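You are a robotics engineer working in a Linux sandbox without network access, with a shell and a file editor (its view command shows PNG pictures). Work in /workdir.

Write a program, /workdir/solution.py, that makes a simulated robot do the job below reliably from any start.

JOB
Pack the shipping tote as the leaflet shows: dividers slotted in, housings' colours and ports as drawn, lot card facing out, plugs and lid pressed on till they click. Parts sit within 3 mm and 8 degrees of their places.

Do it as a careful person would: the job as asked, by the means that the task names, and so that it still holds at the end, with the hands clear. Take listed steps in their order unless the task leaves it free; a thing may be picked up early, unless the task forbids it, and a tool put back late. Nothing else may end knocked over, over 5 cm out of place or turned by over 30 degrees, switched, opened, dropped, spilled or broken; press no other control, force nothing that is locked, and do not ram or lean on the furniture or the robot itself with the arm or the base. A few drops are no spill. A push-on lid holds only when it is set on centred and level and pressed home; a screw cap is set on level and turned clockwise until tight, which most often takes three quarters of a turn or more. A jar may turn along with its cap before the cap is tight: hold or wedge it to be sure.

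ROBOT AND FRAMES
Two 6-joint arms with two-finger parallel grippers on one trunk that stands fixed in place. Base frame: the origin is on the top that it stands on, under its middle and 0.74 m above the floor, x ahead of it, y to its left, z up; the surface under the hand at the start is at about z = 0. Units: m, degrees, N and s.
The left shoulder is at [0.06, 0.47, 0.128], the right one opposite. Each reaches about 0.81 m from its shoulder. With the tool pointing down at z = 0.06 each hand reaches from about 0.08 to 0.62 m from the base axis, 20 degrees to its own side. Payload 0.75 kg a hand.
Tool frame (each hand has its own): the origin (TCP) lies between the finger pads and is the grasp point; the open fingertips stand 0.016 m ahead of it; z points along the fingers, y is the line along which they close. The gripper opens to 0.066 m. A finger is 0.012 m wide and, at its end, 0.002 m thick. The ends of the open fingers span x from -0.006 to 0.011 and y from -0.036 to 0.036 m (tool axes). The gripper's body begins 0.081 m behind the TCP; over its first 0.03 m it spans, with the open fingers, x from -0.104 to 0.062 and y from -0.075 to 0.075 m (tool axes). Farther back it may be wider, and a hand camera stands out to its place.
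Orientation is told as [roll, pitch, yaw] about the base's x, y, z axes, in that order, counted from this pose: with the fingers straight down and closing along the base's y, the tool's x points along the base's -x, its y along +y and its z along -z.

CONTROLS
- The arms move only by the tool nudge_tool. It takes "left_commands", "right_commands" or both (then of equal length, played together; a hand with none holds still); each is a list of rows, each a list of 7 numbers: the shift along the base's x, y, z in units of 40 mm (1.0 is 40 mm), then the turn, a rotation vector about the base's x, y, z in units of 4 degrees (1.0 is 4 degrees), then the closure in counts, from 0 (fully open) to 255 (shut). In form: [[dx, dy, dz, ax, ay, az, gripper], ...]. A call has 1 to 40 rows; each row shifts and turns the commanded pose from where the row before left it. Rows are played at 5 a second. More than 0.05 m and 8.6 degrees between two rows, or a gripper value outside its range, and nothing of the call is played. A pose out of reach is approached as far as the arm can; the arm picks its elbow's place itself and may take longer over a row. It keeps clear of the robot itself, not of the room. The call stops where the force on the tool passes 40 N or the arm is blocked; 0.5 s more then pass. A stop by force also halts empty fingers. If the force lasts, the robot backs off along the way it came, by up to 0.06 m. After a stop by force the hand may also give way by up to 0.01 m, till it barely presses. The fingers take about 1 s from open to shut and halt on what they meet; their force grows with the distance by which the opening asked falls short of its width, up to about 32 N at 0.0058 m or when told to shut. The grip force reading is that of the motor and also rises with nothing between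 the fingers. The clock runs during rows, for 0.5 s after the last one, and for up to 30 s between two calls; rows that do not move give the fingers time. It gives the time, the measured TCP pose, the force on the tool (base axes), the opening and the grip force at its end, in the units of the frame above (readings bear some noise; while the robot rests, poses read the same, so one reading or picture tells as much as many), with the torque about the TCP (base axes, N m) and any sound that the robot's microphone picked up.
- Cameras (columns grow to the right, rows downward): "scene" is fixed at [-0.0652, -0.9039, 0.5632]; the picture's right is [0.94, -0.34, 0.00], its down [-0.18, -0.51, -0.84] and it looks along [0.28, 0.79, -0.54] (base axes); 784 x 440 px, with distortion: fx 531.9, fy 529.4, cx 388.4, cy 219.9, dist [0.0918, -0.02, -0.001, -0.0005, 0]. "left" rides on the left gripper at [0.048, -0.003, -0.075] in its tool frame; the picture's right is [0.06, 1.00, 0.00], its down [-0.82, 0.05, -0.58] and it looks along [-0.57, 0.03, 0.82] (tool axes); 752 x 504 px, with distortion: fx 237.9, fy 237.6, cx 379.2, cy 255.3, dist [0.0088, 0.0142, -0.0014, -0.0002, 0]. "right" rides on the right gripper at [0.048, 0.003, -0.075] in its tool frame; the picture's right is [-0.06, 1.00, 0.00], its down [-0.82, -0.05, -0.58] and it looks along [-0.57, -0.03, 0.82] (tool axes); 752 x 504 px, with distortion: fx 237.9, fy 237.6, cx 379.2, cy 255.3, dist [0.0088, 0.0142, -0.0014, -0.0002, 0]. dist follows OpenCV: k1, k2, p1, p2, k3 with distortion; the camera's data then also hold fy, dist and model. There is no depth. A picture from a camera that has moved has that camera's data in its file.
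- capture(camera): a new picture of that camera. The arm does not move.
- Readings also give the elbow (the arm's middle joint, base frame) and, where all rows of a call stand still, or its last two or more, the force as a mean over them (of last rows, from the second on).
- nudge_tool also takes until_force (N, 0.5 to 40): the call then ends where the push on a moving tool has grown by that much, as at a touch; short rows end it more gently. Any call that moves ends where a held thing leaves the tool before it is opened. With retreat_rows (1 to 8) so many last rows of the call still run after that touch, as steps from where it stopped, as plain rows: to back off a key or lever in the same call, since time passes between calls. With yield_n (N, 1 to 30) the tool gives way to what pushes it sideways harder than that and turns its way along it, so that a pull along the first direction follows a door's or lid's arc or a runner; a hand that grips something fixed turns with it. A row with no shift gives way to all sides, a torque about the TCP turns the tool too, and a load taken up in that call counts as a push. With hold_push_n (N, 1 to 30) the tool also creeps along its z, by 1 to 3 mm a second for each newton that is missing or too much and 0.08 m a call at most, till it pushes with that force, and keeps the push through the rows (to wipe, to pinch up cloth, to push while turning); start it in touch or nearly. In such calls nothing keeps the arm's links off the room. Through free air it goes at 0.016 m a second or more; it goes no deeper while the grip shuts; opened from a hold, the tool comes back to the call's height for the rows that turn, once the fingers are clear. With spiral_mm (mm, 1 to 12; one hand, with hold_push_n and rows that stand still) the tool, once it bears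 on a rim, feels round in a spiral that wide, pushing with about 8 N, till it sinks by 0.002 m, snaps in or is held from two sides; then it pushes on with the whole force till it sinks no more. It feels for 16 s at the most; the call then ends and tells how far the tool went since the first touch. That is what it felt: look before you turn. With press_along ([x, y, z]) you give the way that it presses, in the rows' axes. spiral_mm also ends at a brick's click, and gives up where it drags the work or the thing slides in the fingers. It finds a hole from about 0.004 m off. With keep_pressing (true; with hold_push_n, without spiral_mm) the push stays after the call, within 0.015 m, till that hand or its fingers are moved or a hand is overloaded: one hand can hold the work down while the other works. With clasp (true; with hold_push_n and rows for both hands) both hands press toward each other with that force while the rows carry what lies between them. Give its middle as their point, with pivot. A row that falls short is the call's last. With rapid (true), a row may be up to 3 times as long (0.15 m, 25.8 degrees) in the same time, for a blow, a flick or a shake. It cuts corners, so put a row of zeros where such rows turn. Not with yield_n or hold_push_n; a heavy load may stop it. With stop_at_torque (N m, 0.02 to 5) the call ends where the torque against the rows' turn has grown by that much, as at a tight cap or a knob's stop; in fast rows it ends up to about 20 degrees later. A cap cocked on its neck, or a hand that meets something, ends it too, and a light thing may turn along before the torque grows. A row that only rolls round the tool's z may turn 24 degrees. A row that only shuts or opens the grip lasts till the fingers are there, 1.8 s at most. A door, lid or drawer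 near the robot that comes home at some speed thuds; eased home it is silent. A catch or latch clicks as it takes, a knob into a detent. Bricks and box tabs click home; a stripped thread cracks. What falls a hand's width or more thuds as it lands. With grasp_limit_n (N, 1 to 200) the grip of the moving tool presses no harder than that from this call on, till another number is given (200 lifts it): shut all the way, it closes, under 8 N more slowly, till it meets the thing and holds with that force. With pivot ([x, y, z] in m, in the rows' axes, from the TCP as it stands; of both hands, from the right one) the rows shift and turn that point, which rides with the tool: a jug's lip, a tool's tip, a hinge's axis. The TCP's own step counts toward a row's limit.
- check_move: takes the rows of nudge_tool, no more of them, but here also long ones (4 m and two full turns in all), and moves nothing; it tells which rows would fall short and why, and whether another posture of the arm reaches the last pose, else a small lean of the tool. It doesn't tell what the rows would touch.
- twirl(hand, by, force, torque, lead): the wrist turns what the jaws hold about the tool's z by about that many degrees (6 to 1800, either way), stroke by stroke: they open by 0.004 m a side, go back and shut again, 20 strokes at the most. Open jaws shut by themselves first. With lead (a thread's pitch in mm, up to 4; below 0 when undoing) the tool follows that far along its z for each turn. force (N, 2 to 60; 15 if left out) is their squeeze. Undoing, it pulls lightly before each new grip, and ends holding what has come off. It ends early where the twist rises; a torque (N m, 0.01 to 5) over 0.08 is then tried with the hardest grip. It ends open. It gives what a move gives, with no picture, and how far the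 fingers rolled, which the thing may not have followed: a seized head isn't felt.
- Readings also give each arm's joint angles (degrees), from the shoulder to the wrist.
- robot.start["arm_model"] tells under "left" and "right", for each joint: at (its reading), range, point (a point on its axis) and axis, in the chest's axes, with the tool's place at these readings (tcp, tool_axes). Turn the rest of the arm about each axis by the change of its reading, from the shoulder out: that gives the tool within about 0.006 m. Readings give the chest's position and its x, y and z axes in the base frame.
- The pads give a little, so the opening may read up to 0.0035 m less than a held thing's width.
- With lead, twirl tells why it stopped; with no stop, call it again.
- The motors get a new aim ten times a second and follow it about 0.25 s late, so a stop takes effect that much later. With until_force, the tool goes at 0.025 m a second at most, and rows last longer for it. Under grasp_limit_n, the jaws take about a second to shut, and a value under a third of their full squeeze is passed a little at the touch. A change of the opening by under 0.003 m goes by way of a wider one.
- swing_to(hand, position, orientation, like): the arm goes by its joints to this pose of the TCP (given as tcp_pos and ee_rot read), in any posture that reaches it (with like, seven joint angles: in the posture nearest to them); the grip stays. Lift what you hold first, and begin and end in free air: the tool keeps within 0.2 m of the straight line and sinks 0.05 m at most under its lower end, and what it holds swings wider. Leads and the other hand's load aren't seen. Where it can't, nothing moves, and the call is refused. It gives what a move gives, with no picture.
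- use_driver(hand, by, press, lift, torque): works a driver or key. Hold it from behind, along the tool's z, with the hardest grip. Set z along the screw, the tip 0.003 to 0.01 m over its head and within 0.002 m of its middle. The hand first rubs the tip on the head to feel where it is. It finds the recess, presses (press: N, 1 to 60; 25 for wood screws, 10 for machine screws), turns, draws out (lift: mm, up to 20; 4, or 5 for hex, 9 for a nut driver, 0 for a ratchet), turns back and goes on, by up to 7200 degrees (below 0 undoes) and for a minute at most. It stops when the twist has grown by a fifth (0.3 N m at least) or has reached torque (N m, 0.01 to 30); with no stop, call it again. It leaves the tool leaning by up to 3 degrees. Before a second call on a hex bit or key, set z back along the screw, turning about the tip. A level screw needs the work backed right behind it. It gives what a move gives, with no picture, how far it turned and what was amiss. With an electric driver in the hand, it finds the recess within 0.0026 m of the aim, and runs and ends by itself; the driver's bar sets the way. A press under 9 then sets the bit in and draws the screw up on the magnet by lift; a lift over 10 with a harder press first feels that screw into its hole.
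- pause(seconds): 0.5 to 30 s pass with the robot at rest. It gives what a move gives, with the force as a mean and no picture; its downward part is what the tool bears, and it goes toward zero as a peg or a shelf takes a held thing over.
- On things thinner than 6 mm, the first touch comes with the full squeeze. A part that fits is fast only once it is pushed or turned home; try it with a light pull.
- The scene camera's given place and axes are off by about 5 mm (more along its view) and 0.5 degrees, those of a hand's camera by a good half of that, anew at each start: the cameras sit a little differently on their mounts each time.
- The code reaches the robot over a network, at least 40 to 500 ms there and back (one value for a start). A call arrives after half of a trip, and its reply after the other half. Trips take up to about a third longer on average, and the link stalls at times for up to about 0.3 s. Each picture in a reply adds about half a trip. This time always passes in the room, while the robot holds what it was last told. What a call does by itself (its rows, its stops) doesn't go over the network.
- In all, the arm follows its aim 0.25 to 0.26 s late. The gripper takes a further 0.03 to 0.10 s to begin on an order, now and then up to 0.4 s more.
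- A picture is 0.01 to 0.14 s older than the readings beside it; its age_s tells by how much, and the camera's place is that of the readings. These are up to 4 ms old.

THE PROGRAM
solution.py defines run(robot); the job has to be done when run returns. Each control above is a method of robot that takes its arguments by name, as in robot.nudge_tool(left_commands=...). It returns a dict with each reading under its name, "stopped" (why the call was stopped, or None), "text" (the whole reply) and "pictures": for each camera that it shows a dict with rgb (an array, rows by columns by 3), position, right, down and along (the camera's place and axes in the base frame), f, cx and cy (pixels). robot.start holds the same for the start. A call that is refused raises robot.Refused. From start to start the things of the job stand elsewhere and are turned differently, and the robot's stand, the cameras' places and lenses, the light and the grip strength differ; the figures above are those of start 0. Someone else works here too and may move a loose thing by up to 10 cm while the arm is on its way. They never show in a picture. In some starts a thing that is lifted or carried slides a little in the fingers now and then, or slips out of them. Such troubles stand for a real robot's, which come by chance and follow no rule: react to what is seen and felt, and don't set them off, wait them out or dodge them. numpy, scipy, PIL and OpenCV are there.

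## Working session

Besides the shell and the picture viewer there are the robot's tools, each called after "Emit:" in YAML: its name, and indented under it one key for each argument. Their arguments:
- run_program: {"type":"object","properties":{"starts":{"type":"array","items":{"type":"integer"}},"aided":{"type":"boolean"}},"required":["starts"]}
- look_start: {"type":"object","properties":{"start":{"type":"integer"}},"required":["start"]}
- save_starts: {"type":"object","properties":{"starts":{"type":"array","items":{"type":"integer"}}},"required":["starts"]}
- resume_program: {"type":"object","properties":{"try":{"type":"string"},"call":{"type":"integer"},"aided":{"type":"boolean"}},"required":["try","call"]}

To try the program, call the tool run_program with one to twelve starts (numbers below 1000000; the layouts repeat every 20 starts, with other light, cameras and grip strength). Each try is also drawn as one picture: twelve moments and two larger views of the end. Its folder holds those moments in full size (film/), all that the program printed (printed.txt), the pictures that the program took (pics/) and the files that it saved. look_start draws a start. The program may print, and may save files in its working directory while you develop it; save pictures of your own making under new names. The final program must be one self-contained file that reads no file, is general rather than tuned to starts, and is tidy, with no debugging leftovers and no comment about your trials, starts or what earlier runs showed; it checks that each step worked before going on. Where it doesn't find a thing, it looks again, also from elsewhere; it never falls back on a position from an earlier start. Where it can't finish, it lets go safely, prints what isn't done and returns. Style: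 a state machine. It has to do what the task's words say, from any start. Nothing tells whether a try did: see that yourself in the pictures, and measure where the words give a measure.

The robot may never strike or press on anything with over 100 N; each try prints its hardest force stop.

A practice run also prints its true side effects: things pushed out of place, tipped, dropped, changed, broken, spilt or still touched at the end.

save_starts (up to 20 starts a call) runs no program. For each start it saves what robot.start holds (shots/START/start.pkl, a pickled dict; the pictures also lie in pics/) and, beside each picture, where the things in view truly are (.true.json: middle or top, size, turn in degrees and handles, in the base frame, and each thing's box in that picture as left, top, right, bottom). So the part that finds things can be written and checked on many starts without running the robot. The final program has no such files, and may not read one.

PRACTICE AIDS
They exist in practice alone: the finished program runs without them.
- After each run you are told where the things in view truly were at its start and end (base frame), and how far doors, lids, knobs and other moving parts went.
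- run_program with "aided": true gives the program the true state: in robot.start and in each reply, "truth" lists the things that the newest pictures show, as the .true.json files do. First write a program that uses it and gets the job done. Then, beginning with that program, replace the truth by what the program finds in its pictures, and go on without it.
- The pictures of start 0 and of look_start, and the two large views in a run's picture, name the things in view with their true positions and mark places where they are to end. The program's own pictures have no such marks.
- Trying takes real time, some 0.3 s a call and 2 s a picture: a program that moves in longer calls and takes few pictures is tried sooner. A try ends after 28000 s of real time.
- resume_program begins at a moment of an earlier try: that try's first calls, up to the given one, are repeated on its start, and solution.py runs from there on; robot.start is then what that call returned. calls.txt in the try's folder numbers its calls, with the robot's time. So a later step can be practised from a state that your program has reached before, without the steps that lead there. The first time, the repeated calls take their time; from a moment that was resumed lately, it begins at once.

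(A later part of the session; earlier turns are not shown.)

```bash
cd /workdir && cat src/30_vision.py src/40_calibration.py
```

```text
# -------------------------------------------------------------------- vision

OPPONENT = np.float32([[0.3, 0.59, 0.11], [0.7, -0.7, 0], [0.35, 0.35, -0.7]]).T


@dataclass
class Fit:
    """A shape found in a picture, with the share and number of edge points that agree.

    Weakest is that share among the points that place it along its worst axis.
    """
    pose: np.ndarray
    covariance: np.ndarray
    share: float = 0.0
    count: int = 0
    weakest: float = 0.0

    def good(self, share=0.55, count=12):
        return self.share >= share and self.count >= count and self.weakest >= 0.7 * share


def rectangle(points):
    """The pose, length and width of the smallest rectangle on the table under points."""
    (x, y), sides, angle = cv2.minAreaRect(np.float32(points[:, :2] / MM))
    yaw = (angle + 90 * (sides[1] > sides[0])) * DEG
    return standing(x * MM, y * MM, yaw), max(sides) * MM, min(sides) * MM


class View:
    """A picture of a hand camera, with its colours classed and the camera's pose."""

    def __init__(self, picture, pose, table_colour=None):
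        self.focal = np.array([picture["f"], picture.get("fy", picture["f"])])
        self.centre = np.array([picture["cx"], picture["cy"]])
        self.distortion = np.array(picture.get("dist", np.zeros(5)), float)
        self.pose = pose
        rgb = np.asarray(picture["rgb"], np.float32)
        self.size = np.array(rgb.shape[1::-1])
        self.free = np.ones(rgb.shape[:2], np.uint8)
        self.blue = rgb[..., 2]
        self.image = cv2.GaussianBlur(rgb, (0, 0), 0.6) @ OPPONENT
        self.table_colour = (125, 143, 117) if table_colour is None else table_colour
        self.classes = self._classify(cv2.GaussianBlur(rgb, (0, 0), 0.9) + 4)

    def _classify(self, rgb):
        """Colour classes as bits, with the table's green as the white balance."""
        red, blue = np.log(rgb[..., 0] / rgb[..., 1]), np.log(rgb[..., 2] / rgb[..., 1])
        table = (abs(red + 0.15) < 0.1) & (abs(blue + 0.22) < 0.11) & (rgb[..., 1] > 70)
        if table.mean() > 0.03:
            self.table_colour = np.median(rgb[table][::7], axis=0)
        red -= np.log(self.table_colour[0] / self.table_colour[1]) + 0.15
        blue -= np.log(self.table_colour[2] / self.table_colour[1]) + 0.22
        light = rgb.max(axis=2) / self.table_colour[1]
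        lit = light > 0.22
        table = (red + blue < -0.24) & (abs(red + 0.15) < 0.15) & (blue < -0.1) & lit
        neutral = ((abs(red) < 0.19) & (abs(blue + 0.04) < 0.21) | ~lit) & ~table
        tests = {
            TABLE: table,
            NEUTRAL: neutral,
            WHITE: neutral & (red - blue > 0.06) & (light > 0.5),
            RED: (red > 0.4) & (blue < 0.02) & (blue > -0.2 - 0.3 * red) & lit,
            ORANGE: (red > 0.41) & (blue < -0.6) & (blue < -0.2 - 0.5 * red) & lit,
            PURPLE: (red > 0.0) & (blue > 0.2) & lit,
            YELLOW: (abs(red - 0.25) < 0.16) & (blue < -0.62) & lit,
            BLUE: (red < -0.17) & (blue > 0.2) & lit,
            WOOD: (abs(red - 0.25) < 0.2) & (abs(blue + 0.4) < 0.22) & lit,
            DARK: light < 0.55,
            GREEN: (red < -0.35) & (blue < 0) & lit,
        }
        classes = np.full(light.shape, ANY, np.uint16)
        for bit, test in tests.items():
            classes[test] |= bit
        return classes

    @property
    def eye(self):
        return self.pose[:3, 3]

    def project(self, points):
        """Pixels of points in the base frame; far outside if they are out of sight."""
        seen = (points - self.eye) @ self.pose[:3, :3]
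        flat = seen[..., :2] / np.maximum(seen[..., 2:], 0.002)
        x, y = np.clip(flat[..., 0], -2, 2), np.clip(flat[..., 1], -2, 2)
        k1, k2, p1, p2, k3 = self.distortion
        r = np.minimum(x * x + y * y, 4)
        skew = np.stack([2 * p1 * x * y + p2 * (r + 2 * x * x),
                         p1 * (r + 2 * y * y) + 2 * p2 * x * y], axis=-1)
        radial = 1 + r * (k1 + r * (k2 + r * k3))
        return (flat * radial[..., None] + skew) * self.focal + self.centre

    def rays(self, pixels):
        flat = (np.array(pixels, float).reshape(-1, 1, 2) - self.centre) / self.focal
        flat = cv2.undistortPoints(flat, np.eye(3), self.distortion).reshape(-1, 2)
        return unit(np.c_[flat, np.ones(len(flat))]) @ self.pose[:3, :3].T

    def locate(self, pixels, height):
        """Where the rays through pixels come down to a height."""
        rays = self.rays(pixels)
        return self.eye + rays * ((height - self.eye[2]) / np.minimum(rays[:, 2], -1e-3))[:, None]

    def cover(self, points, margin=4):
        """Marks the convex hull of points in the base frame as hidden."""
        if ((points - self.eye) @ self.pose[:3, 2]).max() > 0.01:
            hull = cv2.convexHull(np.clip(self.project(points), -9000, 9000).astype(np.int32))
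            cv2.fillConvexPoly(self.free, hull, 0)
            cv2.polylines(self.free, [hull], True, 0, 2 * margin)

    def _at(self, image, pixels):
        index = np.clip(np.rint(pixels), 0, self.size - 1).astype(int)
        return image[index[..., 1], index[..., 0]]

    def shows(self, pixels, border=4):
        inside = ((pixels > border) & (pixels < self.size - 1 - border)).all(-1)
        return inside & (self._at(self.free, pixels) > 0)

    def share(self, points, colour):
        """The share of the points in sight that have a colour; 0 if few are in sight."""
        pixels = self.project(points)
        shown = self.shows(pixels)
        if shown.mean() < 0.25:
            return 0.0
        return float((self._at(self.classes, pixels[shown]) & colour > 0).mean())

    def contrast(self, mark, pose):
        """How plainly a mark shows, from -1 to 1; None if it would not be in sight."""
        pixels = self.project(apply(pose, np.stack([mark.dark, mark.light])))
        shown = self.shows(pixels)
        if (unit(apply(inverse(pose), self.eye) - mark.dark[0]) @ mark.normal < 0.25
                or shown.mean(1).min() < 0.5):
            return None
        dark, light = (self._at(self.blue, pixels) * shown).sum(1) / shown.sum(1)
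        return (light - dark) / (light + dark + 10)

    def blobs(self, colour, least, opened=1, closed=1):
        """The pixels of each patch of a colour, with threads and gaps of so many pixels gone."""
        mask = (self.classes & colour > 0).astype(np.uint8) & self.free
        for kind, size in ((cv2.MORPH_CLOSE, closed), (cv2.MORPH_OPEN, opened)):
            mask = cv2.morphologyEx(mask, kind, np.ones((size, size), np.uint8))
        count, labels, stats, _ = cv2.connectedComponentsWithStats(mask)
        for label in range(1, count):
            left, top, width, height, area = stats[label]
            if area >= least:
                inside = labels[top:top + height, left:left + width] == label
                yield np.argwhere(inside)[:, ::-1] + (left, top)

    def footprint(self, pixels, height):
        """The pose, length and width of the rectangle round a patch that lies at a height."""
        outline = cv2.convexHull(pixels.astype(np.int32))[:, 0]
        return rectangle(self.locate(outline, height))

    def overlap(self, pixels, points):
        """How well, from 0 to 1, the hull of a patch and that of points cover each other."""
        square = np.array(list(product((-2, 2), repeat=2)))
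        a, b = (cv2.convexHull((p[:, None] + square).reshape(-1, 2).astype(np.float32))
                for p in (pixels, np.clip(self.project(points), -9000, 9000)))
        both = max(cv2.intersectConvexConvex(a, b)[0], 0)
        return both / (cv2.contourArea(a) + cv2.contourArea(b) - both)

    def search(self, block, colour, pose, covariance, rim=0.006, rounds=7):
        """The pose near a guess at which a block's outline best encloses a colour."""
        votes = np.where(self.classes & colour > 0, 1.0, -1.0) * self.free
        sums = np.pad(np.cumsum(votes, axis=1), ((1, 1), (1, 0)))
        random = np.random.default_rng(0)
        root = np.linalg.cholesky(covariance + 1e-12 * np.eye(6))
        draws = random.normal(size=(500, 6))
        for _ in range(rounds):
            poses = pose @ motion(draws @ root.T)
            inside = self._enclosed(sums, block, 0, poses)
            score = 1.7 * inside - 0.7 * self._enclosed(sums, block, rim, poses)
            score -= 0.002 * abs(score).max() * (draws ** 2).sum(1)
            best = draws[np.argsort(-score)[:20]]
            scatter = np.linalg.cholesky(np.cov(best.T) + 1e-5 * np.eye(6))
            parents = best[random.integers(8, size=150)]
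            draws = np.vstack([best[:4], parents + random.normal(size=(150, 6)) @ scatter.T * 0.8])
        return pose @ motion(root @ best[0])

    def _enclosed(self, sums, block, grown, poses):
        """Sums the votes within a block's outline for many poses, along that outline."""
        start, end, face, side = (np.array(part) for part in zip(*block.borders()))
        start, end = (p + grown * np.sign(p - block.middle) * (1, 1, 0) for p in (start, end))
        rotations, origins = poses[:, :3, :3], poses[:, :3, 3]
        toward = np.einsum("kji,kj->ki", rotations, self.eye - origins)[:, None] - start
        sense = 1.0 * ((toward * side).sum(-1) > 0) - ((toward * face).sum(-1) > 0)
        which, border = np.nonzero(sense)
        points = np.linspace(start, end, 13, axis=1)[border] @ rotations[which].transpose(0, 2, 1)
        pixels = self.project(points + origins[which, None])
        rows = np.clip(pixels[..., 1], 0, self.size[1] - 1)
        middle = (pixels[:, 1:] + pixels[:, :-1]) / 2 + (0.5, 1)
        index = np.rint(np.clip(middle, 0, self.size + (0, 1))).astype(int)
        parts = (sums[index[..., 1], index[..., 0]] * np.diff(rows)).sum(1)
        return np.bincount(which, parts * sense[which, border], len(poses))

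    def _visible(self, edges, pose, screens):
        """The edge points in sight, about 5 pixels apart, and the way out at each."""
        toward = apply(inverse(pose), self.eye) - edges["at"]
        distance = length(toward)
        keep = np.arange(len(edges)) % np.clip(np.rint(distance / 0.05), 1, 4) == 0
        edges, toward, distance = edges[keep], toward[keep], distance[keep]
        facing = np.einsum("nfi,ni->nf", edges["face"], toward) / distance[:, None]
        breadth = facing * edges["depth"] * self.focal[0] / distance[:, None]
        plain, away = breadth > 1.8, (facing < 0) | (breadth < 0.3) & (edges["depth"] > 0)
        outline = plain.any(1) & away.any(1) & ~edges["painted"]
        crease = plain.all(1) & (edges["lighter"] != 0) & ~edges["painted"]
        face, side = edges["face"][:, 0], edges["face"][:, 1]
        outward = side + face * (1.0 * outline - crease)[:, None]
        edges["not_outer"][crease] = 0
        edges["lighter"][outline & (edges["not_outer"] > 0)] = 0
        points = apply(pose, edges["at"])
        keep = outline | crease | edges["painted"] & (facing[:, 0] > 0.2)
        keep &= self.shows(self.project(points))
        for place, block in screens:
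            into = inverse(pose if place is None else place)
            keep[keep] = ~block.hides(apply(into, points[keep]), apply(into, self.eye), 1.2 * MM)
        return edges[keep], outward[keep]

    def _match(self, edges, pixels, normals, reach):
        """How far along its normal each edge point is seen, and whether it is seen."""
        pace = 0.5 if reach.max() < 8 else 1.0
        steps = np.arange(-np.ceil(reach.max()) - 3, np.ceil(reach.max()) + 3.1, pace)
        grid = pixels[:, None] + steps[:, None] * normals[:, None]
        along = normals[:, None, ::-1] * (1.3, -1.3)
        colours = sum(cv2.remap(self.image, (grid + k * along).astype(np.float32), None,
                                cv2.INTER_CUBIC, borderMode=cv2.BORDER_REPLICATE)
                      for k in (-1, 0, 1)) / 3
        slope = np.gradient(colours, pace, axis=1)
        lighter = edges["lighter"][:, None]
        strength = np.where(lighter == 0, length(slope), -lighter * slope[..., 0])
        classes, gap = self._at(self.classes, grid), int(2 / pace)
        inner = np.roll(classes & edges["inner"][:, None] > 0, gap // 2, axis=1)
        inner |= np.roll(inner, gap // 2, axis=1) | np.roll(inner, gap, axis=1)
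        outer = np.roll(classes & edges["not_outer"][:, None] == 0, -gap, axis=1)
        before, after = np.roll(strength, 1, axis=1), np.roll(strength, -1, axis=1)
        peaks = (strength >= before) & (strength > after) & (strength > 2.2) & inner
        peaks &= (abs(steps) <= reach[:, None]) & self.shows(grid, 2)
        score = (peaks * strength / (abs(strength) + 8) * (0.3 + outer)
                 * np.exp(-(steps / reach[:, None]) ** 2))
        at = np.arange(len(edges)), score.argmax(1)
        bulge = np.minimum(before[at] - 2 * strength[at] + after[at], -1e-6)
        between = np.clip(0.5 * (before[at] - after[at]) / bulge, -1, 1)
        return steps[at[1]] + pace * between, score[at] > 0

    def fit(self, edges, guess, covariance, screens=(), start=None, reach=12.0):
        """The pose at which edges lie on those of the picture, given a guess's covariance.

        Screens are (pose, block) pairs that may hide edges; those with no pose
        belong to the thing itself. Reach is how far to seek, in pixels.
        """
        pose = guess if start is None else start
        prior = np.linalg.inv(covariance)
        for limit in [r for r in (reach, reach * 0.7, reach * 0.45, reach * 0.3) if r > 3] + [3, 2.2]:
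            seen, outward = self._visible(edges, pose, screens)
            if len(seen) < 5:
                return Fit(pose, covariance)
            at = seen["at"]
            pixels = self.project(apply(pose, at))
            rates = np.stack([self.project(apply(pose, at + 1e-5 * axis)) - pixels
                              for axis in np.eye(3)], axis=-1) / 1e-5
            normals = unit(np.einsum("nij,nj->ni", rates, seen["run"]))[:, ::-1] * (1, -1)
            normals *= np.sign(np.einsum("ni,nij,nj->n", normals, rates, outward))[:, None]
            pull = np.einsum("ni,nij->nj", normals, rates)
            slopes = np.c_[pull, np.cross(at, pull)]
            doubt = np.sqrt(((slopes @ covariance) * slopes).sum(1))
            gaps, found = self._match(seen, pixels, normals, np.minimum(2.2 + 3 * doubt, limit))
            drawn, step = as_step(inverse(guess) @ pose), np.zeros(6)
            trust = 1 / (0.3 ** 2 * (1.5 + found.sum() / 40))
            for scale in np.linspace(limit / 2, limit / 4.5, 6):
                weights = trust * found / (1 + ((gaps - slopes @ step) / scale) ** 2) ** 2
                information = prior + slopes.T @ (weights[:, None] * slopes)
                step = np.linalg.solve(information, slopes.T @ (weights * gaps) - prior @ drawn)
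            pose = pose @ motion(step)
        agree = found & (abs(gaps - slopes @ step) < 1.1)
        says = unit(pull) ** 2
        weakest = ((agree @ says + 5) / (says.sum(0) + 5)).min()
        return Fit(pose, np.linalg.inv(information), agree.mean(), int(agree.sum()), weakest)


# --------------------------------------------------------------- calibration

class Calibration:
    """A Kalman filter over both arms' errors and the tote's pose.

    An arm's errors are its joints' offsets and sag, the place and lean of its foot, the
    seat of its hand, and a rest for each joint that changes as the arm moves.
    """
    DOUBT = np.r_[np.array([1.5, 0.7, 0.7, 3.5, 2.5, 2.5, 0.6, 0.6]) * DEG,
                  np.array([3.5, 3.5, 1.5]) * MM, np.array([0.25, 0.25, 0.01]) * DEG,
                  np.full(3, 0.7 * MM), np.full(3, 0.25 * DEG),
                  np.array([0.05, 0.06, 0.08, 0.15, 0.15, 0.12]) * DEG]
    SIZE = len(DOUBT)

    def __init__(self, shoulders):
        self.shoulders = shoulders
        self.slots = {name: slice(6 + k * self.SIZE, 6 + (k + 1) * self.SIZE)
                      for k, name in enumerate(shoulders)}
        self.errors = np.zeros(6 + 2 * self.SIZE)
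        self.covariance = np.diag(np.r_[np.zeros(6), self.DOUBT, self.DOUBT] ** 2)
        self.postures = {}
        self.tote = None

    def _parts(self, name, q, errors=None):
        """The true pose of an arm's foot, its joints' offsets and the seat of its hand."""
        e = self.errors[self.slots[name]] if errors is None else errors
        upper, fore = np.sin(q[1] + ELBOW_OFFSET), np.sin(q[1] + q[2])
        sag = [0, e[6] * (0.6 * upper + 0.4 * fore - 0.7), e[7] * (fore - 1), 0, 0, 0]
        foot, seat = motion([e[8:14], e[14:20]])
        return shift(*self.shoulders[name]) @ foot, e[:6] + sag + e[20:], seat

    def tool(self, name, q, errors=None):
        """Where the tool truly is at these joint readings."""
        foot, offsets, seat = self._parts(name, q, errors)
        return foot @ forward((0, 0, 0), q + offsets) @ seat

    def posture(self, name, pose):
        """What the joints read when the tool truly is at this pose."""
        foot, offsets, seat = self._parts(name, backward(self.shoulders[name], pose))
        return backward(np.zeros(3), inverse(foot) @ pose @ inverse(seat)) - offsets

    def _slopes(self, name, q, pose):
        """How a thing at this pose seems to move, in its own axes, with each error."""
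        errors, tool = self.errors[self.slots[name]], self.tool(name, q)
        rates = [as_step(inverse(tool) @ self.tool(name, q, errors + 1e-6 * one)) / 1e-6
                 for one in np.eye(self.SIZE)]
        slopes = np.zeros((6, len(self.errors)))
        slopes[:, self.slots[name]] = -adjoint(inverse(pose) @ tool) @ np.transpose(rates)
        return slopes

    def doubt(self, name, q, pose):
        """The covariance that the arm's errors add to a thing seen at this pose."""
        slopes = self._slopes(name, q, pose)
        return slopes @ self.covariance @ slopes.T

    def arm_moved(self, name, q):
        """Forgets the changing rest of the errors, the more the farther the arm went."""
        way = length((q - self.postures.get(name, q)) * (1, 1, 1, 1, 1, 0.3))
        kept = np.exp(-way / (40 * DEG) - 0.01)
        rest = np.arange(self.slots[name].stop - 6, self.slots[name].stop)
        self.errors[rest] *= kept
        self.covariance[rest] *= kept
        self.covariance[:, rest] *= kept
        self.covariance[rest, rest] += (1 - kept ** 2) * self.DOUBT[-6:] ** 2
        self.postures[name] = q

    def tote_touched(self):
        self.covariance[:6, :6] += spread((3, 3, 0), (0, 0, 1.5))

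    def tote_doubt(self, name, q):
        """How the tote's pose as seen by a hand hangs on the errors, and its covariance."""
        slopes = self._slopes(name, q, self.tote)
        slopes[:, :6] = np.eye(6)
        return slopes, slopes @ self.covariance @ slopes.T + spread(0.03, 0.02)

    def learn(self, slopes, moved, doubt, fit):
        self.covariance[:6, :6] += moved
        gain = self.covariance @ slopes.T @ np.linalg.inv(doubt)
        self.errors += gain @ as_step(inverse(self.tote) @ fit.pose)
        self.covariance -= gain @ (doubt - fit.covariance) @ gain.T
        self.covariance = (self.covariance + self.covariance.T) / 2
        self.tote = self.tote @ motion(self.errors[:6])
        self.errors[:6] = 0
```

```bash
cd /workdir && cat src/50_arm.py src/60_recognition.py
```

```text
# ---------------------------------------------------------------------- arms

SHOULDERS = {"left": np.array([0.06, 0.47, 0.128]), "right": np.array([0.06, -0.47, 0.128])}
WIDEST = 0.066


class Trouble(Exception):
    """A move or a check went wrong, so the step has to be taken up anew."""


@dataclass(eq=False)
class Load(Thing):
    """A part in the hand: its pose in tool axes, that pose's covariance and the opening."""
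    doubt: np.ndarray = None
    width: float = 0.0


def camera_pose(picture):
    return frame(np.c_[picture["right"], picture["down"], picture["along"]], picture["position"])


class Arm:
    """Moves one arm by its joints and makes up for their friction.

    A joint stays put until its command is PLAY ahead of it; its slack, from -1 to 1,
    tells how much of that play is taken up, and on which side.
    """
    LOW = np.array([-170, -100, 21, -150, 8, -172]) * DEG
    HIGH = np.array([170, 68, 172, 150, 123, 172]) * DEG
    PLAY = np.array([0.15, 0.72, 0.27, 0.13, 0.15, 0.12]) * DEG
    STIFFNESS = np.array([43, 265, 227, 78, 37, 10])
    SAG = np.array([0, 0, 0.3, 0, 0, 0]) * DEG

    def __init__(self, robot, name, calibration):
        self.robot, self.name, self.calibration = robot, name, calibration
        self.shoulder = SHOULDERS[name]
        self.clicks = 0
        self.mishaps = []
        self._read(robot.start)
        self.aim = self.q - self.SAG
        self.asked_opening = WIDEST
        picture = robot.start["pictures"][name]
        self.given_mount = inverse(forward(self.shoulder, self.q)) @ camera_pose(picture)
        self.mount = self.given_mount
        self.held = None

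    def _read(self, reply):
        angles = Rotation.from_euler("xyz", reply[f"{self.name}_ee_rot"], degrees=True)
        pose = frame(angles.as_matrix(), reply[f"{self.name}_tcp_pos"]) @ DOWNWARD
        self.q = backward(self.shoulder, pose)
        self.opening = reply[f"{self.name}_width"]
        self.force = np.array(reply[f"{self.name}_wrist_force"])
        self.clicks += any(sound in reply.get("text", "") for sound in ("click", "snap"))

    @property
    def tool(self):
        return self.calibration.tool(self.name, self.q)

    @property
    def solids(self):
        tool = self.tool
        return [(tool, solid) for solid in HAND_SOLIDS + finger_solids(self.opening)]

    @property
    def lost_load(self):
        return self.held is not None and self.opening < 0.45 * self.held.width

    @property
    def touches(self):
        """Whether the tool pushes down harder than the shoulder's friction would explain."""
        return self.force[2] * length(self.tool[:2, 3] - self.shoulder[:2]) > 1.7

    def posture(self, pose):
        return self.calibration.posture(self.name, pose)

    def mishaps_near(self, q):
        return sum(abs(q - posture).max() < 10 * DEG for posture in self.mishaps)

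    def allows(self, q):
        return bool((q > self.LOW).all() and (q < self.HIGH).all()) and self.mishaps_near(q) < 2

    def _play(self, aims, **options):
        """Takes the command through these postures; tells why it stopped, if it did."""
        closure = float(np.clip(255 * (1 - self.asked_opening / WIDEST), 0, 255))
        rows = []
        for aim in aims:
            step = difference(forward(self.shoulder, aim), forward(self.shoulder, self.aim))
            count = int(max(length(step[:3]) / 0.049, length(step[3:]) / (8.5 * DEG))) + 1
            rows += [np.r_[step[:3] / 0.04 / count, step[3:] / (4 * DEG) / count,
                           closure].tolist()] * count
            self.aim = aim
        for first in range(0, len(rows), 40):
            commands = {f"{self.name}_commands": rows[first:first + 40]}
            try:
                reply = self.robot.nudge_tool(**commands, **options)
            except self.robot.Refused as refusal:
                self.aim = self.q - self.SAG
                raise Trouble(f"the {self.name} arm refused a move: {refusal}") from refusal
            self._read(reply)
            stopped = reply["stopped"] or "out of reach" in reply["text"] and "it fell short"
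            if stopped:
                self.aim = self.q - self.SAG
            if self.lost_load:
                raise Trouble(f"the {self.held.shape.name} slipped out of the fingers")
            if stopped:
                return stopped
        return None

    def _paced(self, postures, speed):
        """A posture for each row along a way, slower at its ends."""
        way = np.vstack([self.q] + [np.linspace(a, b, 5)[1:]
                                    for a, b in zip([self.q] + postures, postures)])
        poses = [forward(self.shoulder, q) for q in way]
        steps = np.array([difference(b, a) for a, b in zip(poses, poses[1:])])
        rows = np.maximum(length(steps[:, :3]) * 5 / speed, length(steps[:, 3:]) / (7.5 * DEG))
        done = np.r_[0, np.cumsum(rows + 1e-9)]
        shares = np.cumsum([0.4] + [1] * int(done[-1] + 0.2) + [0.4])
        return np.array([np.interp(shares / shares[-1] * done[-1], done, joint)
                         for joint in way.T]).T

    def follow(self, postures, speed=0.2):
        """Moves freely through postures, given as the joints are to read."""
        slack = np.clip((self.aim + self.SAG - self.q) / self.PLAY, -1, 1)
        start, last, aims = self.q, self.q, []
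        for q in self._paced(list(postures), speed):
            slack = np.clip(slack + (q - last) / (0.04 * DEG), -1, 1)
            aims.append(q - self.SAG + slack * self.PLAY)
            last = q
        stopped = self._play(aims + aims[-1:])
        if stopped:
            self.mishaps.append(last)
            raise Trouble(f"the {self.name} arm was stopped: {stopped}")
        stuck = (self.q - start) * slack < 0.04 * DEG
        slack[stuck] = np.clip((self.aim + self.SAG - self.q) / self.PLAY, -1, 1)[stuck]
        self.aim = self.q - self.SAG + slack * self.PLAY

    def line(self, start, goal):
        """Postures along the straight way between two poses."""
        step = difference(goal, start)
        shares = np.linspace(0, 1, int(length(step[:3]) / 0.02) + 2)[1:]
        return [np.clip(self.posture(shift(*step[:3] * s) @ turned_about(
            start, start[:3, 3], step[3:] * s)), self.LOW, self.HIGH) for s in shares]

    def move(self, goal, speed=0.1):
        self.follow(self.line(self.tool, goal), speed)

    def miss(self, goal, point):
        """How far a point of the tool has yet to go, and the tool to turn."""
        return difference(goal @ shift(*point), self.tool @ shift(*point))

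    def _nudged(self, goal, point, height):
        """A posture that brings a point of the tool to its goal, if need be by a slight lean.

        The heavy joints move in jerks, so they stay as they are while the wrist can
        make up for them and the point is within that height of its goal.
        """
        miss = self.miss(goal, point)
        wrist = self.miss(goal, (0, 0, -HAND))
        out = unit(self.tool[:2, 3] - self.shoulder[:2])
        stretch = abs(wrist[:2] @ out) > 3 * MM
        swing = abs(wrist[:2] @ (-out[1], out[0])) > 3 * MM
        free = np.array([swing, stretch or abs(miss[2]) > height, stretch, True, True, True])
        weights = np.array([1, 1, free[1], 0.01, 0.01, 0.2])
        rates = jacobian(self.shoulder, backward(self.shoulder, self.tool), point)[:, free]
        q = self.q.copy()
        q[free] += 0.75 * np.linalg.lstsq(weights[:, None] * rates, weights * miss, rcond=None)[0]
        return np.clip(np.where(abs(q - self.q) > 0.035 * DEG, q, self.q), self.LOW, self.HIGH)

    def settle(self, goal, point=(0, 0, 0), across=0.8 * MM, height=1.5 * MM, twist=DEG, tries=6):
        """Works a point of the tool to its goal, within these tolerances, or to a touch."""
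        for _ in range(tries):
            miss = self.miss(goal, point)
            if self.touches and miss[2] < 0:
                return
            if (length(miss[:2]) < across and abs(miss[2]) < height and abs(miss[5]) < twist
                    and length(miss[3:5]) < 1.5 * DEG):
                return
            self.follow([self._nudged(goal, point, height)], 0.025)

    def grip(self, opening):
        self.asked_opening = opening
        self._play([self.aim] * 2)

    def dipped(self, q, depth):
        """The posture that is so much lower by the shoulder joint alone."""
        return q - np.eye(6)[1] * depth / jacobian(self.shoulder, q)[2, 1]

    def undipped(self, goal, depth):
        """The pose from which a dip of this depth leads to a goal."""
        return self.calibration.tool(self.name, self.dipped(self.posture(goal), -depth))

    def dip(self, depth):
        """Goes down a little by one joint, so that the others' friction has no say."""
        self.follow([self.dipped(self.q, depth)], 0.02)

    def touch_down(self, depth):
        """Dips by up to this depth, and stays in light touch with what it meets."""
        floor = self.tool[2, 3] - depth
        for _ in range(6):
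            if not self.touches and self.tool[2, 3] > floor + 0.5 * MM:
                self.dip(min(self.tool[2, 3] - floor, 2 * MM))
        if self.touches:
            self.ease(self.force[2] - 2)

    def roll_to(self, angle):
        """Turns the last joint alone to a reading."""
        for _ in range(2):
            if abs(self.q[5] - angle) > 0.4 * DEG:
                self.follow([np.r_[self.q[:5], angle]])

    def press(self, newtons, depth=0.0, **options):
        """Creeps down, for long enough to go so deep, until the tool pushes with this force."""
        rows = 6 + int(max(depth, 0) / 0.0024)
        self._play([self.aim] * rows, hold_push_n=newtons, press_along=[0, 0, -1], **options)
        self.aim = self.q - self.SAG

    def wipe(self, step, newtons):
        """Goes level by a step, in short rows, while it pushes down with this force."""
        goal = self.tool[:3, 3] + step
        for _ in range(2):
            rest, start = (goal - self.tool[:3, 3]) * (1, 1, 0), forward(self.shoulder, self.aim)
            shares = np.r_[0, 0, np.linspace(0, 1, int(length(rest) / 0.004) + 2)]
            self._play([backward(self.shoulder, shift(*rest * share) @ start) for share in shares],
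                       hold_push_n=newtons, press_along=[0, 0, -1])

    def ease(self, newtons):
        """Takes back the lead of the command that a push has left."""
        rest = self.aim
        self.aim = rest - newtons * jacobian(self.shoulder, self.q)[2] / self.STIFFNESS
        self._play([rest])


# --------------------------------------------------------------- recognition

WOOD_HEIGHT, SLOT_FLOOR, PLUG_STEM = 0.015, 0.005, 0.006


def on_table(pose, mm, degrees, height=1.5, lean=0.3):
    """The covariance, in a thing's own axes, for a thing that may slide on the table."""
    into = adjoint(frame(pose[:3, :3].T))
    return into @ spread((mm, mm, height), (lean, lean, degrees)) @ into.T


def in_workspace(point):
    return -0.06 < point[0] < 0.72 and abs(point[1]) < 0.68


def match(view, thing, covariance, screens=(), search=True):
    """Fits a thing near its supposed pose, first by its outline if that is asked for."""
    shape = thing.shape
    start = view.search(shape.body, shape.colour, thing.pose, covariance) if search else None
    screens = [(None, solid) for solid in shape.solids] + list(screens)
    return view.fit(shape.edges, thing.pose, covariance, screens, start, reach=8)


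def best_match(view, thing, covariance, screens):
    """The fit from the supposed pose or, if that is poor, a better one by the outline."""
    fit = match(view, thing, covariance, screens, search=False)
    if fit.good(0.85):
        return fit
    return max(fit, match(view, thing, covariance, screens), key=lambda f: f.share + f.weakest)


def contrast(view, thing):
    """How plainly a thing shows its mark; None if that cannot be told from here."""
    shape = thing.shape
    if shape.mark is None or shape.twins > 1 and abs(thing.pose[2, 2]) > 0.9:
        return None
    contrasts = [view.contrast(shape.mark, pose) for pose in shape.alike(thing.pose)]
    return max((c for c in contrasts if c is not None), default=None)


def faced(views, thing):
    """A box turned so that its mark is where the pictures show it, and nowhere else."""
    if thing.shape.mark is None:
        return thing
    middle = thing.shape.body.middle
    options = [Thing(thing.shape, thing.pose @ shift(*middle) @ turn @ shift(*-middle))
               for turn in (np.eye(4), turn_x(np.pi), turn_z(np.pi), turn_y(np.pi))]
    options = options[:4 // thing.shape.twins]
    seen = [[c for view in views if (c := contrast(view, option)) is not None]
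            for option in options]
    scores = [sum(c - 0.1 for c in some) + option.upright * 1e-3
              for some, option in zip(seen, options)]
    best, plainest = options[np.argmax(scores)], max(chain(*seen), default=0.1)
    best.unsure = plainest < 0.13 and (not best.upright if best.shape.twins > 1 else plainest > 0.08)
    return best


def guesses(view, pixels, shape, wood):
    """The ways in which a thing of this shape could lie under a patch."""
    for turn in shape.rests:
        lying = Thing(shape, shape.resting(np.eye(4), turn))
        place, _, _ = view.footprint(pixels, lying.middle[2] + 2 * MM)
        if lying.upright and any(block.distance(apply(inverse(pose), place[:3, 3])) <= 0
                                 for pose, block in wood):
            foot = (SLOT_FLOOR if shape.colour & WHITE
                    else WOOD_HEIGHT - PLUG_STEM * (shape is PLUG))
            place = raised(view.footprint(pixels, lying.middle[2] + foot + 2 * MM)[0], foot)
        if shape is PLUG:
            headings = [0] if abs(turn[2, 2]) > 0.9 else [0, np.pi]
        else:
            headings = [0, np.pi / 2] if shape.colour & (PURPLE | ORANGE) else [0]
        for yaw in headings:
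            yield lying.within(place @ turn_z(yaw))


def recognise(view, pixels, shapes, wood):
    """The thing that best explains a patch, if any does."""
    rough = [(view.overlap(pixels, guess.corners), guess)
             for shape in shapes for guess in guesses(view, pixels, shape, wood)]
    least = max(0.3, 0.7 * max(overlap for overlap, _ in rough))
    best, best_score = None, 1.1
    for guess in (guess for overlap, guess in rough if overlap > least):
        size = guess.shape.body.half[0] / MM
        fit = match(view, guess, on_table(guess.pose, 2 + size / 25, min(200 / size, 8)), wood)
        thing = faced([view], Thing(guess.shape, fit.pose))
        score = view.overlap(pixels, thing.corners) + 0.7 * fit.share + 0.08 * thing.upright
        score += 0.3 * (contrast(view, thing) or 0)
        if score > best_score:
            best, best_score = thing, score
    if best is not None and not best.upright and length(best.middle - view.eye) > 0.29:
        best.unsure = True
    return best


def whole(view, pixels):
    """Whether a patch lies clear of the picture's border and of what covers it."""
    outline = cv2.convexHull(pixels.astype(np.int32))
    return bool(view.shows(outline + np.array(list(product((-2, 2), repeat=2))), 1).all())


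def parts_in(view, shapes, wood):
    """Each patch of these shapes' colours: the shapes, its place and the thing, if it is one."""
    plates = [shape for shape in shapes if shape.colour & WHITE]
    groups = [([s], s.colour) for s in shapes if s not in plates] + [(plates, WHITE | GREEN)]
    for group, colour in groups:
        for pixels in view.blobs(colour, 25, closed=3) if group else ():
            middle = view.locate(pixels.mean(0), 0.015)[0]
            if in_workspace(middle):
                plain = length(middle - view.eye) < 0.5 and (LID in group or whole(view, pixels))
                yield group, middle, recognise(view, pixels, group, wood) if plain else None


class Silhouette:
    """A patch that a thing has to cover, and not to stick out of where it is in sight."""

    def __init__(self, view, pixels, colour, solids):
        self.view = view
        stretch = np.linalg.cholesky(np.linalg.inv(np.cov(pixels.T) + np.eye(2)))
        self.ways = np.vstack([unit(compass(16)[:, :2] @ stretch.T), compass(12)[:, :2]]).T
        self.extent = (pixels @ self.ways).max(0)
        self.beyond = cv2.distanceTransform(view.free & (view.classes & colour == 0),
                                            cv2.DIST_L2, 5)
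        grid = np.moveaxis(np.mgrid[:view.size[1]:3, :view.size[0]:3][::-1], 0, -1)
        rays = view.rays(grid).reshape(*grid.shape[:2], 3)
        self.free = np.ones(grid.shape[:2])
        for into, solid in solids:
            enter, leave = solid.crossing(apply(into, view.eye), rays @ into[:3, :3].T, 0)
            self.free = np.where((0 < enter) & (enter < leave), np.minimum(self.free, enter),
                                 self.free)

    def misses(self, points):
        """By how many pixels each set of points falls short of the patch, or sticks out."""
        pixels = self.view.project(points)
        index = np.moveaxis(pixels, -1, 0)[::-1]
        shown = length(points - self.view.eye) < map_coordinates(self.free, index / 3, order=0) + 0.003
        return np.hstack([np.maximum(self.extent - (pixels @ self.ways).max(1) - 0.5, 0),
                          0.7 * shown * map_coordinates(self.beyond, index, order=1)])


def descended(misses, poses, scale, rounds):
    """Poses moved so that their misses are least, the best first, and what they miss by."""
    def softened(some):
        miss = misses(some.reshape(-1, 4, 4)).reshape(*some.shape[:2], -1)
        return miss / (1 + miss / 3) ** 0.5

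    for _ in range(rounds):
        miss = softened(poses[:, None] @ motion(np.eye(7, 6) * scale))
        slopes = miss[:, :6] - miss[:, 6:]
        steps = [-np.linalg.solve(slopes @ slopes.transpose(0, 2, 1) + damping * np.eye(6),
                                  slopes @ miss[:, 6, :, None])[..., 0] * stride
                 for damping, stride in ((1e-3, 2), (1e-3, 1), (0.1, 1), (3, 1), (1, 0))]
        tried = np.stack([poses @ motion(step * scale) for step in steps], axis=1)
        costs = (softened(tried) ** 2).mean(-1)
        poses = tried[np.arange(len(poses)), costs.argmin(1)]
    return poses[np.argsort(costs.min(1))], np.sqrt(costs.min())


def posed(shape, sightings, solids):
    """The thing, lying anyhow, that makes these patches in these views; None if none does."""
    ways = [(view.eye, view.rays(pixels.mean(0))[0]) for view, pixels in sightings]
    across = [(eye, np.eye(3) - np.outer(way, way)) for eye, way in ways]
    middle = np.linalg.solve(sum(a for _, a in across) + np.diag(UP),
                             sum(a @ eye for eye, a in across) + 0.02 * UP)
    outlines = [Silhouette(*sighting, shape.colour, nearby(solids, middle, 0.2))
                for sighting in sightings]
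    near = nearby(solids, middle, length(shape.body.half) + 0.02)
    skin = np.vstack([solid.corners if isinstance(solid, Drum) else solid.skeleton(0.02)
                      for solid in shape.solids]) - shape.body.middle

    def misses(poses):
        points = skin @ poses[:, :3, :3].transpose(0, 2, 1) + poses[:, None, :3, 3]
        room = np.min([points[..., 2]] + [solid.distance(apply(into, points)) + MM
                                          for into, solid in near], axis=0)
        return np.hstack([outline.misses(points) for outline in outlines]
                         + [np.maximum(-room, 0) / MM])

    levers = np.sqrt(shape.body.half @ shape.body.half - shape.body.half ** 2)
    scale = 0.4 * MM / np.r_[1, 1, 1, levers]
    turns = Rotation.random(60, np.random.default_rng(0)).as_rotvec()
    poses, _ = descended(misses, shift(*middle) @ motion(np.c_[0 * turns, turns]), scale, 12)
    poses, miss = descended(misses, poses[:15], scale, 20)
    thing = Thing(shape, poses[0] @ shift(*-shape.body.middle))
    return faced([view for view, _ in sightings], thing) if miss < 0.9 else None


def wood_in(view):
    """The wooden rack and board, as far as a picture shows them."""
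    patches = list(view.blobs(WOOD, 60, opened=5))
    if not patches:
        return
    cell, corner = 0.004, np.array([-0.2, -0.8])
    cells = (view.locate(np.vstack(patches)[::2], WOOD_HEIGHT * 0.8)[:, :2] - corner) / cell
    ground = np.zeros((400, 400), np.uint8)
    ground[tuple(np.clip(np.rint(cells), 0, 399).astype(int).T)] = 1
    ground = cv2.morphologyEx(ground, cv2.MORPH_CLOSE, np.ones((9, 9), np.uint8))
    count, labels = cv2.connectedComponents(ground)
    for label in range(1, count):
        pose, long, wide = rectangle(np.argwhere(labels == label) * cell + corner)
        if 0.04 < wide and long < 0.2 and in_workspace(pose[:3, 3]):
            x, y = long / 2 / MM, wide / 2 / MM
            yield Thing(obstacle("wood", Block((-x, x), (-y, y), (0, WOOD_HEIGHT / MM))), pose)


def totes_in(view):
    """The places of grey patches that are about as large as the tote."""
    for pixels in view.blobs(NEUTRAL, 2500, opened=13, closed=3):
        pose, long, wide = view.footprint(pixels, 0.04)
        if 0.14 < long < 0.36 and 0.09 < wide < 0.26 and in_workspace(pose[:3, 3]):
            yield from (pose, pose @ turn_z(np.pi / 2))


def holder_side(view, pose):
    """The tote's pose, turned so that its card holder is on the yellow; None if unclear."""
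    top = patch((-33, 33), (-85, -71), (20, 20))
    poses = [pose, pose @ turn_z(np.pi)]
    shares = [view.share(apply(turned, top), YELLOW) for turned in poses]
    return poses[np.argmax(shares)] if max(shares) > 0.15 + min(shares) else None


def leaflet_in(view, near):
    guess = near @ LEAFLET_LEAN
    covariance = on_table(guess, 70, 5, 3, 0.5)
    start = view.search(LEAFLET.body, WHITE, guess, covariance, rim=0.02, rounds=9)
    fit = view.fit(LEAFLET.edges, guess, covariance, start=start)
    return Thing(LEAFLET, fit.pose) if fit.good(0.6, 60) else None
```

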